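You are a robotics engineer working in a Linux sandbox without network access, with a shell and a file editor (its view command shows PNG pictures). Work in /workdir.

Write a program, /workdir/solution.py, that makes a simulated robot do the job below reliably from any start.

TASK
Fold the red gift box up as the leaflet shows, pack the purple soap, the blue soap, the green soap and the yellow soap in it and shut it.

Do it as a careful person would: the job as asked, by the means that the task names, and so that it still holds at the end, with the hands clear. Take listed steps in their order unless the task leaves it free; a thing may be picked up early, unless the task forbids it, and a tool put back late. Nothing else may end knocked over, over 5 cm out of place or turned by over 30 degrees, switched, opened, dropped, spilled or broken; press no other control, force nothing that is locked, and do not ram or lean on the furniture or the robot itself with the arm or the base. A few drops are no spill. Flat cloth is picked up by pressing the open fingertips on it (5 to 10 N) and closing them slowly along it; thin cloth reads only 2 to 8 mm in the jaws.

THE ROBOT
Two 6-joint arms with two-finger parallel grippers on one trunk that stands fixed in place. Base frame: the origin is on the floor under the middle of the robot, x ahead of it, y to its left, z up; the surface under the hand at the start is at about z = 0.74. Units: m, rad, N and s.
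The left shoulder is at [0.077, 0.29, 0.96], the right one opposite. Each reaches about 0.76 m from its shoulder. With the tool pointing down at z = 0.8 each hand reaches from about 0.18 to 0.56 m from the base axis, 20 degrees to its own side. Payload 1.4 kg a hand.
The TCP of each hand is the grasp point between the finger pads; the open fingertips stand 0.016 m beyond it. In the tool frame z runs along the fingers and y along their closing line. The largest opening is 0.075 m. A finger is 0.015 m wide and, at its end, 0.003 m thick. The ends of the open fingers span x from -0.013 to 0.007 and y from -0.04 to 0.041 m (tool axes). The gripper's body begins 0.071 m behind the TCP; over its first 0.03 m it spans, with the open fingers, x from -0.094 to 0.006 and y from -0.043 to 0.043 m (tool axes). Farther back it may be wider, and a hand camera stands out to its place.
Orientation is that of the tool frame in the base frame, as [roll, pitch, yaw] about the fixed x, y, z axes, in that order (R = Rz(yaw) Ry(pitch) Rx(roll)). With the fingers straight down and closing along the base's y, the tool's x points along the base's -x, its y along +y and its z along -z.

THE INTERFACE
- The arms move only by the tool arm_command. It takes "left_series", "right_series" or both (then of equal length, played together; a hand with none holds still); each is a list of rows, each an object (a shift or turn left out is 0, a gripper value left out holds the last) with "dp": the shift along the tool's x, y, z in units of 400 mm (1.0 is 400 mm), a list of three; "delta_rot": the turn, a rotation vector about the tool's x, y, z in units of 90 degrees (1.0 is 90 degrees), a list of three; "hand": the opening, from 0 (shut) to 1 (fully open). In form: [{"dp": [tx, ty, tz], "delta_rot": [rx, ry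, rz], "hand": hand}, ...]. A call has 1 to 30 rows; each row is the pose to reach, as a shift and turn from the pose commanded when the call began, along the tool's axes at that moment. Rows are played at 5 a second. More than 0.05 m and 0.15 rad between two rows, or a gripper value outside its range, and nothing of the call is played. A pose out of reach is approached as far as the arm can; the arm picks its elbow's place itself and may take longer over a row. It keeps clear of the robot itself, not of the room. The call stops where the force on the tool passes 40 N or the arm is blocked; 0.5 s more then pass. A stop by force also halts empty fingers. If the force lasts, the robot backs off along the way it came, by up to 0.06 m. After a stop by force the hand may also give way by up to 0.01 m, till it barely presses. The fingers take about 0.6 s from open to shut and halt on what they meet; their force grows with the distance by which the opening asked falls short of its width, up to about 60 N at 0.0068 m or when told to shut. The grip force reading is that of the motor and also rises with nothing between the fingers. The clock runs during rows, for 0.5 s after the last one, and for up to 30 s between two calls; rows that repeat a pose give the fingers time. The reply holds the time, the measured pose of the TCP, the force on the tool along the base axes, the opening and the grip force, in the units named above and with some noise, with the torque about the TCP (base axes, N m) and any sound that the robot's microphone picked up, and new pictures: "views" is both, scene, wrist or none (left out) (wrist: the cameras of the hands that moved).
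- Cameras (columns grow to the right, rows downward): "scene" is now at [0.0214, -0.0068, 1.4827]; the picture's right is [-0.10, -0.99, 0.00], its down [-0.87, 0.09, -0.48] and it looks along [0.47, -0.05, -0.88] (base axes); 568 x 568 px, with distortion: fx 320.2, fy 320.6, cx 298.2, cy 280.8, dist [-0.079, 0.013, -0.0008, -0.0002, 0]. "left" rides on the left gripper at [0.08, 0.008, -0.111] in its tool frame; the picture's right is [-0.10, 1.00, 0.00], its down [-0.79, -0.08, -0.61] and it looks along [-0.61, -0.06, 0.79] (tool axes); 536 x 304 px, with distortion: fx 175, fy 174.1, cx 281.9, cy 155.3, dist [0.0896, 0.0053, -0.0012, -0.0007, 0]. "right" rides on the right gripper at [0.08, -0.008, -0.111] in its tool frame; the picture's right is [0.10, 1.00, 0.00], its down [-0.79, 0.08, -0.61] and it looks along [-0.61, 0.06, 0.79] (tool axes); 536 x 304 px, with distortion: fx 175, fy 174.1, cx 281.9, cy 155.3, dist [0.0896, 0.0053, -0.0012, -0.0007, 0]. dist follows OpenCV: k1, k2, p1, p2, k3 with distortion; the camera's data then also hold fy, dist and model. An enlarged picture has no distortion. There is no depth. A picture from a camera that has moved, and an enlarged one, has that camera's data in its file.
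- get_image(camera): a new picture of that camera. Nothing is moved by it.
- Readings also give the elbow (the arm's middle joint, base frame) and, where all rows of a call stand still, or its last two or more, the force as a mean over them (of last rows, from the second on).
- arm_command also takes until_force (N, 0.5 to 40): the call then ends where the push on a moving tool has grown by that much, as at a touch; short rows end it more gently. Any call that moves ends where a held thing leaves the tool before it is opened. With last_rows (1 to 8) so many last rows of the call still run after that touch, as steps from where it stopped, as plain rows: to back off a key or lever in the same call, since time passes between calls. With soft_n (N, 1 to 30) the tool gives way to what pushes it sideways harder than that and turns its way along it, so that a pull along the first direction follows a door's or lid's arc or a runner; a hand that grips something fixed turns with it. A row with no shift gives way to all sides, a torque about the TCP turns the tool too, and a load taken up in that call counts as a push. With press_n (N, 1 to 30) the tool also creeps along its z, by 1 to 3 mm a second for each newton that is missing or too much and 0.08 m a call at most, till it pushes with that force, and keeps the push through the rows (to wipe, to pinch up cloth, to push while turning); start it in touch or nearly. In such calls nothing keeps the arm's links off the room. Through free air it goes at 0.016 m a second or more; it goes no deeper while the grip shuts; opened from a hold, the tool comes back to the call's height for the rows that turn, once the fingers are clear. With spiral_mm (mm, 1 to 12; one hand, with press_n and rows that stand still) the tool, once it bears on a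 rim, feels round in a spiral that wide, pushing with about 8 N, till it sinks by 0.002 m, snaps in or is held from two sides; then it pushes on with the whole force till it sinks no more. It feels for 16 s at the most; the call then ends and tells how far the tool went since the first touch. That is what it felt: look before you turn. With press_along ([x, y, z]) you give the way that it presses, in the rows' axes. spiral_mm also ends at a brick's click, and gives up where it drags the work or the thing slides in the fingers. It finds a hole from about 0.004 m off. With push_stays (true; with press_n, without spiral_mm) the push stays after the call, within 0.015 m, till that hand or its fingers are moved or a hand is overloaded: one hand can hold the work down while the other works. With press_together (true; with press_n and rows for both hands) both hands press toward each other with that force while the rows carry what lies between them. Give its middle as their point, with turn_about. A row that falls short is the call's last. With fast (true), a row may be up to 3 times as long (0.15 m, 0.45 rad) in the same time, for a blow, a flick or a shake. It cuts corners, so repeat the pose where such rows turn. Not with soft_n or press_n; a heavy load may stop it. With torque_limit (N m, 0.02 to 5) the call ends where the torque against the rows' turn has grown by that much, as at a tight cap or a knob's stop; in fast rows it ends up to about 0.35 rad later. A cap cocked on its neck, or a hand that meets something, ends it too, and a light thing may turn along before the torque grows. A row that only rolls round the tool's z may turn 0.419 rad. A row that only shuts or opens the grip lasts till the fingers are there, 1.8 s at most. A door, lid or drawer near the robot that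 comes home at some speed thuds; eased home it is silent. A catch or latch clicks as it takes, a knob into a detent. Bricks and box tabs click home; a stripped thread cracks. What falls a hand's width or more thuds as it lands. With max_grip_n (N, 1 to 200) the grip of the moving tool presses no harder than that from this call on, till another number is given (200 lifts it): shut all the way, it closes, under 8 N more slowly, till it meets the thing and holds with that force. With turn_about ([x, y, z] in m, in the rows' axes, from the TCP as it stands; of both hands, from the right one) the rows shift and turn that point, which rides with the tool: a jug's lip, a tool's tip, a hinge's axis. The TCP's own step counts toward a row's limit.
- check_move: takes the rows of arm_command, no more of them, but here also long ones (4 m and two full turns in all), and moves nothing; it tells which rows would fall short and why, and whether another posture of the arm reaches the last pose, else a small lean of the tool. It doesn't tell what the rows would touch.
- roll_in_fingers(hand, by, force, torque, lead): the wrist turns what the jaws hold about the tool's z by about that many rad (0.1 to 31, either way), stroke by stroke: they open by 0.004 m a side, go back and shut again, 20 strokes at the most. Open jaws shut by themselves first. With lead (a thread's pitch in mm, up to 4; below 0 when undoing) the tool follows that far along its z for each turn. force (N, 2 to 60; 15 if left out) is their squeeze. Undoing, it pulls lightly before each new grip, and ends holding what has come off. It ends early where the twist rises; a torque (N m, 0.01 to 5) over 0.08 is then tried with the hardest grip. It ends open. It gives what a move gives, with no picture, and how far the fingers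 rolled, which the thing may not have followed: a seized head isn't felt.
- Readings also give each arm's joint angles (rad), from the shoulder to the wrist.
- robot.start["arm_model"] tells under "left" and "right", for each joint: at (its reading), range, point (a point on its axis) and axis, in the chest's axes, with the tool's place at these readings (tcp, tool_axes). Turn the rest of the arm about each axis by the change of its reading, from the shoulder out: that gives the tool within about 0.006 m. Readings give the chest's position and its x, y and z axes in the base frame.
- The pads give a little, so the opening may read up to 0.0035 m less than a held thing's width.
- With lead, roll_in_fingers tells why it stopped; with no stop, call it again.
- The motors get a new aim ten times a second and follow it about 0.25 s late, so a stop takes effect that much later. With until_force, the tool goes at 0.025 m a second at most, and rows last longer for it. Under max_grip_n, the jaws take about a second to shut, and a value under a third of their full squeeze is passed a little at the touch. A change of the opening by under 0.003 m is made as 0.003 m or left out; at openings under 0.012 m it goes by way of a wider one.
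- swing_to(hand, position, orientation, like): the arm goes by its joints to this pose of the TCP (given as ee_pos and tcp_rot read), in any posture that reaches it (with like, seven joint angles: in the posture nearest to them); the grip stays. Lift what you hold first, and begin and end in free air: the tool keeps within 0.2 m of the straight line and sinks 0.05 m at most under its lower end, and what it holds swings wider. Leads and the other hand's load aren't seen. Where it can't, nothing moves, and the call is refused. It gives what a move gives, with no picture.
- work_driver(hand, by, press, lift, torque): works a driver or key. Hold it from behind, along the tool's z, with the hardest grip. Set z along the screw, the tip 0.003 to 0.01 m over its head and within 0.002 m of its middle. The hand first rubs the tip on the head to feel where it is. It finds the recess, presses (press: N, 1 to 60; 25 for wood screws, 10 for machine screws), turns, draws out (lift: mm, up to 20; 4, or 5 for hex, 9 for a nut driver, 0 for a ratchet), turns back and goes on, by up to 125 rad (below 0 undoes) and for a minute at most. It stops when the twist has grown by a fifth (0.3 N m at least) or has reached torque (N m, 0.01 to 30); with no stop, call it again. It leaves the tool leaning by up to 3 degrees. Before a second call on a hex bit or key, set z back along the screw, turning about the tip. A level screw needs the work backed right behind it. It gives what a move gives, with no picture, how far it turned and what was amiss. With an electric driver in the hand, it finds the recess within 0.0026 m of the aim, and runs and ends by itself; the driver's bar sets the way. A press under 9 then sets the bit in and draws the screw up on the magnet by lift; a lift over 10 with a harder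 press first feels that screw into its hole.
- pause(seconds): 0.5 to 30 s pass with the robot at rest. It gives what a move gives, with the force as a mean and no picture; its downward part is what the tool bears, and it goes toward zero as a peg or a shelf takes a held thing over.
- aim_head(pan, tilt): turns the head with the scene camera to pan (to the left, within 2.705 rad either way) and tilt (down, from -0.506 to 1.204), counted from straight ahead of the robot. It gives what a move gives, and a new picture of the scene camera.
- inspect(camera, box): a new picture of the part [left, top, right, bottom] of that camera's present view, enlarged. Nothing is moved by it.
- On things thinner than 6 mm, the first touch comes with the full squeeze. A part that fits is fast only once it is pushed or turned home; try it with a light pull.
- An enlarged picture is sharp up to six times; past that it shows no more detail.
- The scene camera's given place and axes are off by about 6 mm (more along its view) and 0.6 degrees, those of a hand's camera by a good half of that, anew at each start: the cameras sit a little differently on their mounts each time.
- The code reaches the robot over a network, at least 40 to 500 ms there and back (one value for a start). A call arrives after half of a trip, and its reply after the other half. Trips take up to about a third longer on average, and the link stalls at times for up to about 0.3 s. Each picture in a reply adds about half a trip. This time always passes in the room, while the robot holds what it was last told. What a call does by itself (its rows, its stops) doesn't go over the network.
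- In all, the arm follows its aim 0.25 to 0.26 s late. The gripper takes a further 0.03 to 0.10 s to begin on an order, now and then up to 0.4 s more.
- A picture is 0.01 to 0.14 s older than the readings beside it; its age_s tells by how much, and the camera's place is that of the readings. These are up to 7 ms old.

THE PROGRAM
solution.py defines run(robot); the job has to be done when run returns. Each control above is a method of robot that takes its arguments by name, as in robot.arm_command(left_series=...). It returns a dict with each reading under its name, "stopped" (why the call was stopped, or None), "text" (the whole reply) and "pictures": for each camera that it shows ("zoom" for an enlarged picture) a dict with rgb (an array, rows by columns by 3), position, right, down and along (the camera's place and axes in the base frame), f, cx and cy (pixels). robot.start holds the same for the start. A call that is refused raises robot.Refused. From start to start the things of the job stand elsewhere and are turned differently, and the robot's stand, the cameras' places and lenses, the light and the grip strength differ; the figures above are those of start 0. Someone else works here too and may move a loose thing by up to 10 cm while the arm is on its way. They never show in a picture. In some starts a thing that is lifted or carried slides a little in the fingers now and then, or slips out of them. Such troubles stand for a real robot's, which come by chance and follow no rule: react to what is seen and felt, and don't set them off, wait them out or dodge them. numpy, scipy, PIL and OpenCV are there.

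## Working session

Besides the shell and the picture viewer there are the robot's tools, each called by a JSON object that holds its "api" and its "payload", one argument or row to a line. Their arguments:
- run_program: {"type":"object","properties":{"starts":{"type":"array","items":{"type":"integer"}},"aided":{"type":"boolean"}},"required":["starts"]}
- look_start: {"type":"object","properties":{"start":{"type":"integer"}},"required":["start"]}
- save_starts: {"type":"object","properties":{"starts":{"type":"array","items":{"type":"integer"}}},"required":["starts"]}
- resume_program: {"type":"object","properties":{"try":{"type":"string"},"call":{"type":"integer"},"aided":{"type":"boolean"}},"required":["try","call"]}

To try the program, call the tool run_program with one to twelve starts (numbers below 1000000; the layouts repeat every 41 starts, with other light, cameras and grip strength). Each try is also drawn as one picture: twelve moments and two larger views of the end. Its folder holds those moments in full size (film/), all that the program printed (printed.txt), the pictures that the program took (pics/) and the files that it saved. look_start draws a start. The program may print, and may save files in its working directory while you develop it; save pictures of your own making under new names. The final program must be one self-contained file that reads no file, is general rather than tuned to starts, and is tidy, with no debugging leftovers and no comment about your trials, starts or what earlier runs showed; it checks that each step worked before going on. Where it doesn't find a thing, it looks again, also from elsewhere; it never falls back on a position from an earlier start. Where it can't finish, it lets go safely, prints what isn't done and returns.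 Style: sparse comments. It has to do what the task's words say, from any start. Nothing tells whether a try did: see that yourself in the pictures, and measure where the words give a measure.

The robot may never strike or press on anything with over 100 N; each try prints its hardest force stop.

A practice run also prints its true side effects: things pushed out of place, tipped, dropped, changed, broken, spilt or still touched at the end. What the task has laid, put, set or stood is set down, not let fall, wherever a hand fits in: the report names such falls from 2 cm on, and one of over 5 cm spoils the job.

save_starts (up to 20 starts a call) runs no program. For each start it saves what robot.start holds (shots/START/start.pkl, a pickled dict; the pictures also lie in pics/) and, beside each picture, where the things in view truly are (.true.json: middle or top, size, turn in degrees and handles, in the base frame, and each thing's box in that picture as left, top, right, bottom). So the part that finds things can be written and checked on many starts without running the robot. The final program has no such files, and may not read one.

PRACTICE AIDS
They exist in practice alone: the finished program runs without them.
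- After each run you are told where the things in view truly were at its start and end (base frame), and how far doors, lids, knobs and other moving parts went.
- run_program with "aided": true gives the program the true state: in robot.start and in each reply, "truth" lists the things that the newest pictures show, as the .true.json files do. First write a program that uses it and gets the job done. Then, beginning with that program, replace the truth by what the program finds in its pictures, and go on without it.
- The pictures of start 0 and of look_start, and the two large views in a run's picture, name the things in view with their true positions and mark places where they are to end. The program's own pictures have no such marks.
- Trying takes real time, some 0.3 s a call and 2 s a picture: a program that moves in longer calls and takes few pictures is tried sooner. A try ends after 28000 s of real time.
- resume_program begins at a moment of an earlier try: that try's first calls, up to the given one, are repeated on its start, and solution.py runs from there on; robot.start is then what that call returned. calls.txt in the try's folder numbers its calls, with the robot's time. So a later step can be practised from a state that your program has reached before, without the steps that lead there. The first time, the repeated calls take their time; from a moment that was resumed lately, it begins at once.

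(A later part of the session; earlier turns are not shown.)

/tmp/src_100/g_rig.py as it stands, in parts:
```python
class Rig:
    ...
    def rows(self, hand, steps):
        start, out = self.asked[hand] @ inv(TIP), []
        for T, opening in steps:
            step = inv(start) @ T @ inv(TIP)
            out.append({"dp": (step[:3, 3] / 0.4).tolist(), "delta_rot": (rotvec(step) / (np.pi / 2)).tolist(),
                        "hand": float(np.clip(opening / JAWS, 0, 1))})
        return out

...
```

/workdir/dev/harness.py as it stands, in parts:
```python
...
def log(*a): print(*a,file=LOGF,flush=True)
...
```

```bash
cd /workdir; cat src/e_camera.py; cat dev/harness.py dev/x_run.py
```

```text
HUES = {"purple": -57, "blue": -140, "green": 128, "yellow": 78}


def camera_pose(picture):
    R = Rotation.from_matrix(np.c_[picture["right"], picture["down"], picture["along"]]).as_matrix()
    return pose(picture["position"], R)


def white_of(picture):
    """The colour in which a camera shows the walls and the floor, which are grey."""
    pixels = picture["rgb"][::4, ::4].reshape(-1, 3) + 4.0
    pixels = pixels[(pixels.sum(1) > np.percentile(pixels.sum(1), 50)) & (pixels.max(1) < 254)]
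    tint = np.log(pixels / pixels[:, 1:2])
    tint = tint[np.abs(tint - np.median(tint, 0)).max(1) < 0.08]
    return np.exp(np.median(tint, 0)) if len(tint) else np.ones(3)


def fill(canvas, polygons, value):
    cv2.fillPoly(canvas, np.int32(np.clip(polygons, -9000, 9000) * 16 + 0.5), value, shift=4)


def fill_hull(canvas, pixels, value):
    fill(canvas, cv2.convexHull(np.float32(pixels))[None, :, 0], value)


def block_points(T, half, count=2):
    return apply(T, every(*[np.linspace(-1, 1, count)] * 3).T * half)


class View:
    """A picture with the pose that its camera is believed to have, and what the robot leaves free of it."""

    def __init__(self, picture, T, white, balls=()):
        self.T = T
        self.f = np.array([picture["f"], picture.get("fy", picture["f"])])
        self.centre = np.array([picture["cx"], picture["cy"]])
        self.dist = np.zeros(5) if picture.get("dist") is None else np.array(picture["dist"], float)
        self.rgb = np.float32((cv2.GaussianBlur(np.float32(picture["rgb"]), (0, 0), 0.6) + 3) / white)
        self.size = np.array(self.rgb.shape[1::-1])
        black = cv2.morphologyEx(np.uint8((self.rgb.max(-1) < 70) & (np.abs(self.tints) < 0.35).all(-1)), cv2.MORPH_OPEN, np.ones((5, 5)))
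        self.free = 1 - cv2.dilate(black, np.ones((5, 5)))
        around = np.arange(12)[:, None] * np.pi / 6
        for *middle, radius in balls:
            ray, radius = middle - T[:3, 3], radius + 0.004
            if ray @ T[:3, 2] > 0.01 and ray @ ray > 1.5 * radius ** 2:
                x, y, _ = frame(ray, T[:3, 0]).T * radius / np.sqrt(1 - radius ** 2 / (ray @ ray))
                fill_hull(self.free, self.project(middle + x * np.cos(around) + y * np.sin(around)), 0)
        self.cover((shifted(PLATE[0], 0.028 * UP), PLATE[1] - [0.005, 0.005, 0.035]), *MOUNTS)

    def canvas(self):
        return np.zeros(self.size[::-1], np.uint8)

    def cover(self, *blocks):
        for block in blocks:
            P = block_points(*block, 9)
            P = P[(P - self.T[:3, 3]) @ self.T[:3, 2] > 0.02]
            if len(P):
                fill_hull(self.free, self.project(P), 0)
        return self

    def toward(self, point, box):
        """This view with the panels covered that stand before the point."""
        view = copy.copy(self)
        view.free = self.free.copy()
        return view.cover(*[(T, half) for T, half in box.blocks() if np.prod(apply(inv(T), [self.T[:3, 3], point])[:, 2]) < 0])

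    def project(self, P, T=None):
        T = self.T if T is None else T
        local = (np.asarray(P, float) - T[:3, 3]) @ T[:3, :3]
        x, y = np.moveaxis(local[..., :2] / np.maximum(local[..., 2:], 0.004), -1, 0)
        k1, k2, p1, p2, k3 = self.dist
        r2 = np.minimum(x * x + y * y, 4)
        s = 1 + r2 * (k1 + r2 * (k2 + r2 * k3))
        return np.stack([x * s + 2 * p1 * x * y + p2 * (r2 + 2 * x * x),
                         y * s + p1 * (r2 + 2 * y * y) + 2 * p2 * x * y], -1) * self.f + self.centre

    def on_plane(self, pixels, z):
        xy = (np.asarray(pixels, float).reshape(-1, 1, 2) - self.centre) / self.f
        xy = cv2.undistortPoints(xy, np.eye(3), self.dist)[:, 0]
        rays = np.c_[xy, np.ones(len(xy))] @ self.T[:3, :3].T
        return self.T[:3, 3] + rays * ((z - self.T[2, 3]) / np.minimum(rays[:, 2:], -1e-3))

    def at(self, image, P):
        """What an image of this view holds at a grid of points; 0 where they aren't seen."""
        return cv2.remap(np.float32(image * self.free), np.float32(self.project(P)), None, cv2.INTER_LINEAR)

    @cached_property
    def tints(self):
        return np.log(self.rgb[..., :2] / self.rgb[..., 1:])

    @cached_property
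    def red(self):
        """How surely each pixel shows the card's red face. Thin lines, as of a cut edge, count double."""
        pale = np.exp(-self.tints[..., 0])
        pale = 2 * pale - cv2.morphologyEx(pale, cv2.MORPH_OPEN, np.ones((7, 7)))
        return np.clip((0.74 - pale) / 0.28, 0, 1) * (self.tints[..., 1] > -0.45)

    def coloured(self, name):
        strengths = self.tints @ np.array([(np.cos(hue * DEG), np.sin(hue * DEG)) for hue in (HUES[name], 10, *HUES.values())]).T
        return (strengths[..., 0] >= np.maximum(0.5, strengths.max(-1))) & (self.rgb.max(-1) > 35)

    def inside(self, pixels):
        return ((pixels > 0) & (pixels < self.size - 1)).all(-1)

    def shape(self, P):
        canvas = self.canvas()
        fill_hull(canvas, self.project(P), 255)
        return canvas


def hidden(eye, P, balls):
    middles = balls[:, :3] - eye
    return (dot(middles, middles)[:, None] - (middles @ unit(P - eye).T) ** 2 < balls[:, 3:] ** 2).any(0)
import pickle,base64,time,traceback
np.set_printoptions(precision=3,suppress=True,linewidth=200)
NAMES={'right side':'side+','left side':'side-','right front ear':'front ear+','left front ear':'front ear-','right back ear':'back ear+','left back ear':'back ear-','front wall':'front','wall top':'rim','inner wall':'inner','back wall':'back','lid':'lid','right lid wing':'wing+','left lid wing':'wing-','lid flap':'flap'}
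short=lambda n:n.replace('front ear','fe').replace('back ear','be')
LOGF=open('log.txt','w'); OBS=[]; BRIEF=[]; T_START=time.time()
def log(*a): print(*a,file=LOGF,flush=True)
def brief(s): BRIEF.append(s); log('##',s)
G=globals()
def hook(name,owner=None):
    def deco(f):
        old=getattr(owner,name) if owner else G.get(name)
        g=lambda *a,**k:f(old,*a,**k)
        if owner: setattr(owner,name,g)
        else: G[name]=g
    return deco
Rig.n=0; Rig.watch=None; Rig.truth=None
@hook('call',Rig)
def _(old,s,name,**k):
    r=old(s,name,**k); s.n+=1
    more=[l for l in r['text'].split('\n') if not l.startswith(('left_','right_','chest','head pan','clock')) and 'joints allow' not in l and not l.startswith('stops so far')]
    if more and name=='arm_command':
        log('  !',s.n,' | '.join(more)[:260]); t=' '.join(more)
        BRIEF.append('!%d:'%s.n+('slip' if 'held thing' in t else 'reach' if 'out of reach' in t else 'stop' if r['stopped'] else t.replace('heard: ','')[:14]))
    if 'truth' in r and r.get('pictures'): s.truth=r['truth']
    return r
def true_box(s,prior):
    T={t['name'][13:] or 'box':t for t in s.truth if t['name'].startswith('red')}; A={NAMES[k]:v['now'] for k,v in T.items() if k in NAMES}; P=prior.T
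    if 'box' in T: c=T['box']['centre']; P=lying(c[0],c[1],T['box']['yaw']*DEG)
    B=prior.but(A,P)
    if 'back' not in A and 'lid' in T:
        c=T['lid']['centre']; l=B.angles['lid']*DEG; y=apply(inv(P),c)[1]-0.0865
        B=B.but({'back':(np.arctan2(c[2]-0.7415,y)-np.arctan2(0.0816*np.sin(l),0.048+0.0816*np.cos(l)))/DEG})
    return B,set(A),T.get('box',{}).get('tilt',0)
def true_soaps(s): return [pose(t['centre'],turn([0,0,t['yaw']*DEG])) for t in s.truth if t['name']=='soap']
def fmt(B,names): return ','.join('%.0f'%B.angles[n] for n in names)
def keep(s,tag,pic,**more):
    OBS.append(dict(tag=tag,n=s.n,pic={**{k:v for k,v in pic.items() if k!='rgb'},'png':cv2.imencode('.png',pic['rgb'][:,:,::-1])[1].tobytes()},truth=s.truth,balls=s.balls(),skew=s.skew,white=s.white,room=pickle.dumps(s.room.__dict__),
        prior=s.box and (s.box.T,s.box.angles),reply={k:v for k,v in s.reply.items() if k not in('pictures','truth')},arm={h:(s.arm[h].errors,s.arm[h].mount) for h in SIDE},**more))
TAG=['survey',()]
@hook('view_of')
def _(old,s,camera,picture=None):
    if picture is not None and camera!='scene': return old(s,camera,picture)
    picture=picture or picture_of(s,camera)
    keep(s,TAG[0],picture,camera=camera,names=TAG[1]); return old(s,camera,picture)
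def picture_of(s,camera): return s.call('get_image',camera=camera)['pictures'][camera]
def tagged(name,tag):
    @hook(name)
    def _(old,s,*a):
        was=TAG[:]; TAG[:]=tag,a[0] if a else ()
        try: return old(s,*a)
        finally: TAG[:]=was
for _a in(('see_box','box'),('see_soaps','soaps'),('box_still_there','still'),('soap_offset','hover'),('calibrate','cal')): tagged(*_a)
Rig.world=np.eye(4)
@hook('survey')
def _(old,s):
    old(s); r=s.room; f=inv(r.edge)@r.leaflet[0][0]
    if s.truth: s.world=s.box.T@inv(true_box(s,s.box)[0].T)
    log('survey edge %.0f %.1f deep %.0f ends %.0f %.0f leaflet %.0f %.0f'%(r.edge[:3,3]@r.edge[:3,0]*1e3,np.arctan2(r.edge[1,0],r.edge[0,0])/DEG,r.deep*1e3,r.ends[0]*1e3,r.ends[1]*1e3,f[0,3]*1e3-100,f[1,3]*1e3),'skew',(gap(np.eye(4),s.skew)*1e3).round(),'world',(gap(inv(s.world)@s.box.T,s.box.T)*1e3).round())
@hook('see_box')
def _(old,s,names=()):
    was=s.box; mf=[]; keepf=G['find_box']
    def fb(*a): r=keepf(*a); mf.append(round(float(r[1]),2)); return r
    G['find_box']=fb
    try: old(s,names)
    finally: G['find_box']=keepf
    B=s.box; d=gap(was.T,B.T); X,seen,tilt=true_box(s,B) if s.truth else (B,set(),0); e=gap(s.world@X.T,B.T)
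    log('  box',s.n,edge_xy(s,B.T),'moved',(B.T[:3,:3].T@d[:3]*1e3).round()[:2],'%.1f'%(d[5]/DEG),'err',(e[:2]*1e3).round(),'%.1f'%(e[5]/DEG),mf,'tilt %s'%tilt if tilt else '',' '.join('%s %.0f%s'%(short(n),B.angles[n],'/%.0f'%X.angles[n] if n in seen else '') for n in CREASES if max(abs(B.angles[n]),abs(X.angles[n]))>1))
    names=list(names)
    if names: BRIEF[-1]+='='+fmt(B,names[:3] if 'side' not in names[0] else names[:1])
    bad=[short(n)+'%.0f/%.0f'%(B.angles[n],X.angles[n]) for n in seen if abs(B.angles[n]-X.angles[n])>9]
    if bad: brief('VIS[%s]'%' '.join(bad))
@hook('see_soaps')
def _(old,s):
    was=dict(s.room.soaps); old(s); S=true_soaps(s) if s.truth else []
    for n,T in s.room.soaps.items():
        m=np.linalg.norm(gap(was[n],T)[:2]) if n in was else 1; U=min(S+[T@pose([1,0,0])],key=lambda U:np.linalg.norm((s.world@U)[:2,3]-T[:2,3])); e=gap(s.world@U,T)
        if m>0.006 or 0.006<np.linalg.norm(e[:3])<0.9: log('  soap',n,edge_xy(s,T),'moved %.0f'%(m*1e3),'err',(e[:3]*1e3).round(),'%.0f'%(wrap(e[5],np.pi)/DEG),[t['tilt'] for t in s.truth or [] if t['name']=='soap' and t['tilt']])
@hook('box_still_there')
def _(old,s):
    r=old(s)
    if not r: brief('boxmoved')
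    return r
@hook('soap_offset')
def _(old,s,n,h):
    r=old(s,n,h); T=s.room.soaps[n]
    if r is None: brief('soapgone')
    else: d=gap(T,r@T); log('     offset',(T[:3,:3].T@d[:3]*1e3).round()[:2],'%.0f'%(d[5]/DEG))
    return r
CALS=[]
@hook('fit_camera')
def _(old,*a): r=old(*a); CALS.append(round(r[1]*1e3,1)); return r
@hook('calibrate')
def _(old,s,h):
    CALS.clear(); old(s,h); a=s.arm[h]
    log('cal',h,len(a.views),(a.errors[:6]/DEG).round(1),(a.errors[6:9]*1e3).round(1),(a.errors[12:]*1e3).round(1),'res',*[round(1e3*np.linalg.norm((a.camera(r)@inv(a.mount)-v@inv(a.mount))[:3,3]),1) for r,v in a.views],'mf',*CALS)
    brief('cal%d'%len(a.views))
def state(s): return pickle.dumps({**{k:v for k,v in s.__dict__.items() if k not in('robot','reply','arm','room','box','truth','watch','job','plan','scene','last_look')},'scene':{k:s.scene.__dict__[k] for k in('T','f','centre','dist','size')},'arm':{h:s.arm[h].__dict__ for h in SIDE},'room':s.room.__dict__,'box':(s.box.T,s.box.angles)})
def checkpoint(s,tag):
    open(f'ck{s.n}.pkl','wb').write(state(s)); log('CK',s.n,tag,'t=%.0f clock=%.0f'%(time.time()-T_START,s.reply['clock'])); pickle.dump(OBS,open('obs.pkl','wb'))
def restore(s):
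    d=min((pickle.loads(base64.b64decode(x)) for x in STATE),key=lambda d:sum(np.abs(d['asked'][h]-s.asked[h]).sum() for h in SIDE))
    for h in SIDE: s.arm[h].__dict__.update(d['arm'][h])
    s.room.__dict__.update(d.pop('room')); s.box=Box(*d.pop('box')); d.pop('arm'); s.scene=View.__new__(View); s.scene.__dict__.update(d.pop('scene')); s.__dict__.update(d)
def where_in(s,h):
    B=s.box.T; W=inv(B)@s.where(h); return (W[:3,3]*1000+[0,0,1.5])
RAW=[]
@hook('advance',Stroke)
def _(old,k,end):
    s=k.rig; job=s.job; W=k.work; R=s.box.T[:3,:3].T; i=lambda v:' '.join('%d'%round(x) for x in v)
    for e in [*range(k.done+CHUNK,end,CHUNK),end]:
        old(k,e); miss=k.miss(); j=e-1; mark=W.marks.get(e,''); t=''; B=None
        if k.helpers and AIDED and (WATCH==2 and mark not in('table','press') and k.loads[k.hand][j].any() or WATCH and (mark in('held','deepest','squeezed','latch','ajar') or W.grips.get(e)==200) or WATCH==3):
            s.truth=None; picture_of(s,'scene'); tr=s.truth or []; B,seen,tilt=true_box(s,s.box) if tr else (s.box,set(),0)
            if not set(job.moving)<=seen: picture_of(s,k.hand); s.truth=tr+[x for x in s.truth or [] if x['name'] not in {y['name'] for y in tr}]; B,seen,tilt=true_box(s,s.box)
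            t='true %s d %s%s'%(','.join('%.0f'%B.angles[n] if n in seen else '?' for n in job.moving+[n for n in ALSO if n not in job.moving]),(R@(s.world@B.T-s.box.T)[:3,3]*1000).round()[:2],' tilt %s'%tilt if tilt else '')
        log('    ',s.n,j,mark,fmt(W.boxes[j],job.moving) if k.helpers else '',t,'w%.0f g%.0f e[%s] L[%s] x[%s] F[%s] t%.0f'%(s.width(k.hand)*1e3,s.reply[k.hand+'_grip_force'],i(-R@miss*1000),i(R@k.loads[k.hand][j,:3]),i(R@k.extra),i(R@s.reply[k.hand+'_force']),s.trim[k.hand][2]*1e3),
            *['| e[%s] F[%s] t%.0f'%(i(R@(s.where(o)-k.poses[o][j])[:3,3]*1000),i(R@s.reply[o+'_force']),s.trim[o][2]*1e3) for o in k.helpers])
Rig.job=None
@hook('perform')
def _(old,s,job,h,a,b):
    checkpoint(s,'before '+job.moving[0]); z=job.work.poses[a,len(job.work.boxes)//3]; p=job.helper.poses[b,9]
    log('  job',job.moving[0],h,'z',z[:3,2].round(2),'x',z[:3,0].round(1),'p',(z[:2,3]*1e3).round(),'| pin',(p[:2,3]*1e3).round(),p[:3,2].round(2),'from',fmt(s.box,job.moving))
    BRIEF.append(short('roll' if 'rim' in job.after and 'side+' in job.after else 'shut' if job.after.get('back',0)>60 else job.moving[0])+h[0].upper())
    s.job=job; old(s,job,h,a,b); s.job=None
def edge_xy(s,T): return '%.0f,%.0f,%.0f'%(*(apply(inv(s.room.edge),T[:3,3])[:2]*1e3),wrap(np.arctan2(T[1,0],T[0,0])-np.arctan2(s.room.edge[1,0],s.room.edge[0,0])-np.pi)/DEG)
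for _name in('tow_box','drag_box'):
    @hook(_name)
    def _(old,s,goal,_name=_name): checkpoint(s,_name); log('  ',_name,edge_xy(s,s.box.T),'->',edge_xy(s,goal)); BRIEF.append(_name[:3]); return old(s,goal)
@hook('carry')
def _(old,s,n,h,f,w,l,g):
    checkpoint(s,'carry'); log('  carry',n,h,edge_xy(s,s.room.soaps[n]),'->',edge_xy(s,g),'leans %.0f %.0f tip %.0f'%(lean_of(f),lean_of(l),np.arccos(min(1,g[2,2]))/DEG)); old(s,n,h,f,w,l,g)
    d=gap(g,s.room.soaps[n]); brief('%s%s(%.0f)'%('PK' if in_tray(s.box,g) else 'pk',h[0].upper(),np.linalg.norm(d[:2])*1e3)); log('     off',(g[:3,:3].T@d[:3]*1e3).round(),'%.0f'%(wrap(d[5],np.pi)/DEG))
@hook('press')
def _(old,s,h,T,f,shift=0*UP,friction=0.4,meanwhile=None):
    if shift.any(): log('  draw',h,(shift*1e3).round(),'lean %.0f'%lean_of(T)); return old(s,h,T,f,shift,friction)
    W=inv(s.box.T)@T; log('  press',h,(W[:3,3]*1e3).round(),'z',W[:3,2].round(2),'x',W[:3,0].round(2)); BRIEF.append('prs'); old(s,h,T,f,meanwhile=meanwhile)
    if AIDED: picture_of(s,'scene'); log('     true',fmt(true_box(s,s.box)[0],['front','rim','inner']))
@hook('draw_nearer')
def _(old,s,n):
    T=s.room.soaps[n]; r=old(s,n)
    if r: brief('draw(%.0f)'%(np.linalg.norm(gap(T,s.room.soaps[n])[:2])*1e3))
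    return r
@hook('plan_places')
def _(old,s,jobs,free=False):
    s.plan=old(s,{n:j for n,j in jobs.items() if not(free and folded(s.box,n))},free); BRIEF.append('plan')
    log('plan',[(short(n),edge_xy(s,P.T)) for n,(P,_) in s.plan.items()]); return s.plan
def run(robot):
    if STATE:
        for h in(*SIDE,'scene'): robot.start.setdefault('pictures',{}).setdefault(h,dict(position=[0,0,0],right=[1,0,0],down=[0,1,0],along=[0,0,1],rgb=np.uint8(np.random.rand(8,8,3)*200)))
    G['AIDED']='truth' in robot.start; s=Rig(robot)
    if STATE: restore(s); G['survey']=G['calibrate']=lambda *a:None
    try: MAIN(s); brief('DONE')
    except (Failed,robot.Refused) as e: brief('FAILED %s'%e); log(traceback.format_exc())
    except Exception: brief('ERROR '+traceback.format_exc()[-700:])
    if s.box: checkpoint(s,'end')
    if LOOK_AWAY:
        try: s.robot.aim_head(pan=2.6,tilt=-0.4)
        except Exception: pass
    print(' '.join(BRIEF),'| n=%d clock=%.0f t=%.0f'%(s.n,s.reply['clock'],time.time()-T_START))
CHUNK=99; LOOK_AWAY=False; WATCH=1; ALSO=[]; MAIN=lambda s:do_the_job(s)
WATCH=1; LOOK_AWAY=True
@hook('perform')
def _(old,s,job,h,a,b):
    roll='side+' in job.after and 'rim' in job.after; lid=job.after.get('back',0)>60
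    G.update(ALSO=['front ear+','front ear-'] if roll else ['front','wing+','wing-','back ear+','back ear-'] if lid else []); old(s,job,h,a,b)
```

```bash
cd /workdir; ls -d runs/09* runs/10* | tr '\n' ' '; cat > dev/helper_stats.py <<'E'
import re,sys,glob,numpy as np
out=[]
for f in sorted(sum([glob.glob(f'/workdir/runs/{r}_*/log.txt') for r in sys.argv[1:]],[])):
    job=None; rows=[]
    def flush(res):
        if job and rows:
            P=[r for r in rows if r[1][2]>=9]
            if len(P)>1:
                E=np.array([r[0] for r in P]); out.append((np.linalg.norm((E-E[0])[:,:2],axis=1).max(),np.linalg.norm(E[:,:2],axis=1).max(),E[:,2].min(),E[:,2].max(),f.split('/')[3],job,res))
    for l in open(f):
        if l.startswith('  job'): job=l.split()[1]+l.split()[2][:3]; rows=[]
        m=re.search(r'\| e\[([^\]]*)\] F\[([^\]]*)\]',l)
        if m: rows.append([np.array(list(map(float,g.split()))) for g in m.groups()])
        if l.startswith('  box') and job:
            flush(re.search(r'moved \[[^\]]*\]',l)[0]); job=None
A=np.array([o[:4] for o in out]); print(len(A),np.percentile(A,[1,50,90,97,99],axis=0).round(1))
for o in sorted(out,reverse=True)[:14]: print(np.round(o[:4]),*o[4:])
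print()
for o in sorted(out,key=lambda o:-max(o[3],-o[2]))[:8]: print(np.round(o[:4]),*o[4:])
E
python dev/helper_stats.py 09* 100
```

```text
runs/090_start41 runs/091_start41 runs/092_start41 runs/093_start107 runs/093_start111 runs/093_start116 runs/093_start83 runs/093_start84 runs/093_start87 runs/093_start89 runs/093_start90 runs/093_start91 runs/093_start94 runs/094_start0 runs/094_start1 runs/094_start12 runs/094_start26 runs/094_start39 runs/095_start89 runs/096_start94 runs/097_start89 runs/098_start94 runs/099_start127 runs/099_start129 runs/099_start133 runs/099_start134 runs/099_start136 runs/099_start137 runs/099_start138 runs/099_start140 runs/099_start141 runs/099_start142 runs/100_start143 runs/100_start144 runs/100_start145 runs/100_start146 runs/100_start147 runs/100_start149 runs/100_start150 runs/100_start151 runs/100_start153 runs/100_start154 runs/100_start155 runs/100_start156 runs/101_start149 408 [[ 0.   1.  -5.  -4. ]
 [ 2.2  4.   0.   1. ]
 [ 4.1  7.2  3.   3. ]
 [ 6.9 10.8  4.   5. ]
 [ 9.4 11.7  4.9  6. ]]
[12. 10. -2. -2.] 100_start150 backrig moved [ -5. -18.]
[12. 11. -1.  0.] 099_start129 backear moved [ 19. -11.]
[11. 11.  0.  1.] 099_start136 backrig moved [ -3. -14.]
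[11. 10.  3.  3.] 099_start140 backear moved [ 4. -1.]
[9. 9. 0. 1.] 093_start90 backrig moved [  3. -12.]
[ 9.  8. -3. -1.] 099_start138 backrig moved [ -4. -14.]
[ 8. 12. -5. -4.] 100_start147 backrig moved [ -7. -11.]
[8. 9. 1. 2.] 100_start144 backrig moved [ -4. -12.]
[7. 9. 0. 2.] 093_start116 side+lef moved [-7.  3.]
[ 7.  9. -1.  0.] 100_start154 backrig moved [ -0. -12.]
[7. 8. 1. 2.] 100_start155 wing+lef moved [-5. -1.]
[ 7.  7. -2. -2.] 093_start84 backrig moved [  1. -12.]
[ 7.  8. -3. -3.] 100_start146 backrig moved [-0. -8.]
[ 6. 12.  5.  6.] 093_start116 backear moved [ 0. -0.]

[ 6. 12.  5.  6.] 093_start116 backear moved [ 0. -0.]
[1. 4. 5. 6.] 093_start87 frontear moved [-2. -0.]
[2. 5. 4. 6.] 093_start94 wing-rig moved [ 0. -0.]
[ 1.  8. -6. -5.] 099_start133 backrig moved [-2. -8.]
[3. 4. 4. 6.] 099_start142 side-rig moved [ 2. -0.]
[4. 4. 4. 6.] 100_start144 side-rig moved [ 0. -1.]
[4. 4. 5. 6.] 100_start144 wing-rig moved [ 1. -0.]
[2. 3. 3. 6.] 100_start149 side-lef moved [0. 0.]
```

```bash
cd /workdir; cat runs/09[3-9]*/log.txt runs/100*/log.txt | grep -E '^     offset' | tr -d '[]' | awk '{d=sqrt($2*$2+$3*$3); a=($4<0?-$4:$4); n++; if(d>4)c4++; if(d>6)c6++; if(d>9)c9++; if(a>8)a8++; if(d==0&&a==0)z++} END{print n,c4,c6,c9,a8,z}'; grep -hE 'carry|offset|  off |soap |box |##|!' runs/100_start147/log.txt | tail -n 150 | cut -c1-150 | head -75
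```

```text
248 104 47 7 4 66
     off [78.  4. 15.] -33
CK 634 carry t=2078 clock=1362
  carry purple left 256,452,5 -> 307,393,37 leans 43 52 tip 15
     offset [ -3. -13.] 7
  box 641 249,407,35 moved [-1. -5.] 0.4 err [-0. -2.] -0.1 [0.02]  front 89 rim 84 inner 93 back 21 lid 40 flap 63 side+ 91 fe+ 90 be+ 96 wing+ 91 si
  soap blue 272,474,-133 moved 22 err [ 11.   0. -12.] 25 [90]
  soap purple 267,467,-142 moved 18 err [  2.  -1. -12.] 17 [90]
  soap yellow 250,-86,-68 moved 5 err [-12.   2.   0.] 2 [90]
## PKL(84)
     off [-11. -84.   7.] 4
CK 650 carry t=2112 clock=1392
  carry blue left 272,474,-133 -> 239,352,-145 leans 49 40 tip 9
## soapgone
  box 655 249,407,35 moved [0. 0.] 0.1 err [-0. -2.] -0.0 [0.01]  front 89 rim 85 inner 93 back 20 lid 40 flap 62 side+ 91 fe+ 90 be+ 96 wing+ 91 side
  soap blue 274,495,-131 moved 22 err [ 28.  13. -12.] 28 [90]
  soap purple 267,467,-142 moved 0 err [  2.  -1. -12.] 17 [90]
  soap yellow 255,-83,-74 moved 6 err [-6.  1.  0.] -3 [90]
## PKL(148)
     off [111.  97.  12.] 14
CK 664 carry t=2141 clock=1417
  carry green left 44,567,-118 -> 202,405,-145 leans 35 35 tip 0
     offset [-2.  4.] 0
  box 673 249,407,35 moved [-0. -0.] -0.0 err [-0. -2.] -0.1 [0.02]  front 89 rim 85 inner 93 back 20 lid 41 flap 62 side+ 91 fe+ 90 be+ 96 wing+ 92 s
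  soap blue 273,475,-134 moved 20 err [ 12.   1. -12.] 24 [90]
  soap purple 267,467,-142 moved 0 err [  2.  -1. -12.] 17 [90]
  soap yellow 254,-84,-58 moved 2 err [-8.  1.  0.] 13 [90]
## PKL(1)
     off [1. 0. 0.] -1
CK 679 carry t=2173 clock=1448
  carry yellow right 254,-84,-58 -> 304,398,35 leans 35 44 tip 9
     offset [-0. -6.] -14
  box 689 249,407,35 moved [-0. -0.] 0.0 err [-0. -2.] -0.1 [0.01]  front 89 rim 84 inner 93 back 20/20 lid 41/41 flap 62/61 side+ 91 fe+ 90 be+ 96/96
  soap blue 273,475,-134 moved 0 err [ 12.   0. -12.] 25 [90]
  soap purple 249,460,8 moved 19 err [-15.   7. -12.] -13 [90]
  soap yellow 300,405,23 moved 8 err [-5.  6.  0.] -13 [90]
## PKR(8)
     off [ 1. -8. -5.] -12
CK 695 carry t=2215 clock=1485
  carry blue left 273,475,-134 -> 239,352,-145 leans 49 31 tip 18
     offset [0. 0.] 0
  box 702 249,407,35 moved [-0. -0.] 0.0 err [ 0. -2.] -0.0 [0.02]  front 89 rim 84 inner 93 back 19/20 lid 41/41 flap 62/61 side+ 91 fe+ 90 be+ 96/96
  soap blue 255,523,-117 moved 51 err [ 33.  51. -12.] 37 [90]
  soap purple 265,459,-138 moved 16 err [ -7.  -0. -12.] 16 [90]
  soap yellow 298,404,24 moved 2 err [-7.  7.  0.] -13 [90]
## PKL(172)
     off [109. 131.  25.] 28
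CK 713 tow_box t=2257 clock=1521
   tow_box 249,407,35 -> 120,317,0
  box 718 128,324,2 moved [-9. -6.] 1.9 err [-0. -1.] -0.4 [0.05]  front 89 rim 84 inner 93 back 19/20 lid 42/41 flap 63/61 side+ 90/90 fe+ 90 be+ 95/
CK 718 carry t=2283 clock=1546
  carry blue left 255,523,-117 -> 90,283,-178 leans 43 33 tip 9
## soapgone
  box 723 128,324,2 moved [0. 0.] 0.0 err [-0. -1.] -0.4 [0.03]  front 89 rim 85 inner 93 back 19/20 lid 42/41 flap 63/61 side+ 90/90 fe+ 90 be+ 96/96
  soap blue 195,396,25 moved 141 err [ 38.  11. -12.] 31 [90]
  soap purple 388,289,-105 moved 229 err [-2. -2.  0.] 1 [90]
  soap yellow 165,294,-7 moved 3 err [-3. 11.  0.] -10 [90]
## PKL(154)
     off [109. 108.  12.] 23
CK 735 carry t=2314 clock=1574
  carry blue left 195,396,25 -> 167,351,0 leans 28 22 tip 15
## soapgone
  box 741 128,324,2 moved [-0.  0.] -0.0 err [-0. -1.] -0.4 [0.04]  front 89 rim 85 inner 93 back 19/20 lid 41/41 flap 63/61 side+ 90/90 fe+ 90 be+ 96
  soap blue 197,343,-27 moved 52 err [  1. -27. -12.] -20 [90]
  soap yellow 165,294,-6 moved 1 err [-3. 11.  0.] -9 [90]
## PKL(31)
     off [-31.   7.  -6.] -28
CK 747 carry t=2342 clock=1596
  carry blue left 197,343,-27 -> 168,351,2 leans 21 21 tip 0
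     offset [0. 0.] 0
  box 754 129,324,2 moved [-0. -0.] -0.1 err [ 0. -2.] 0.4 [0.02]  front 89 rim 85 inner 93 back 19/20 lid 41/41 flap 63/61 side+ 90/90 fe+ 90 be+ 96/
  soap blue 192,348,-0 moved 7 err [  7. -16. -12.] 14 [90]
  soap yellow 167,294,-7 moved 2 err [-2.  9.  0.] -9 [90]
## PKL(25)
     off [-25.   4.   0.] -2
CK 763 carry t=2373 clock=1626
```

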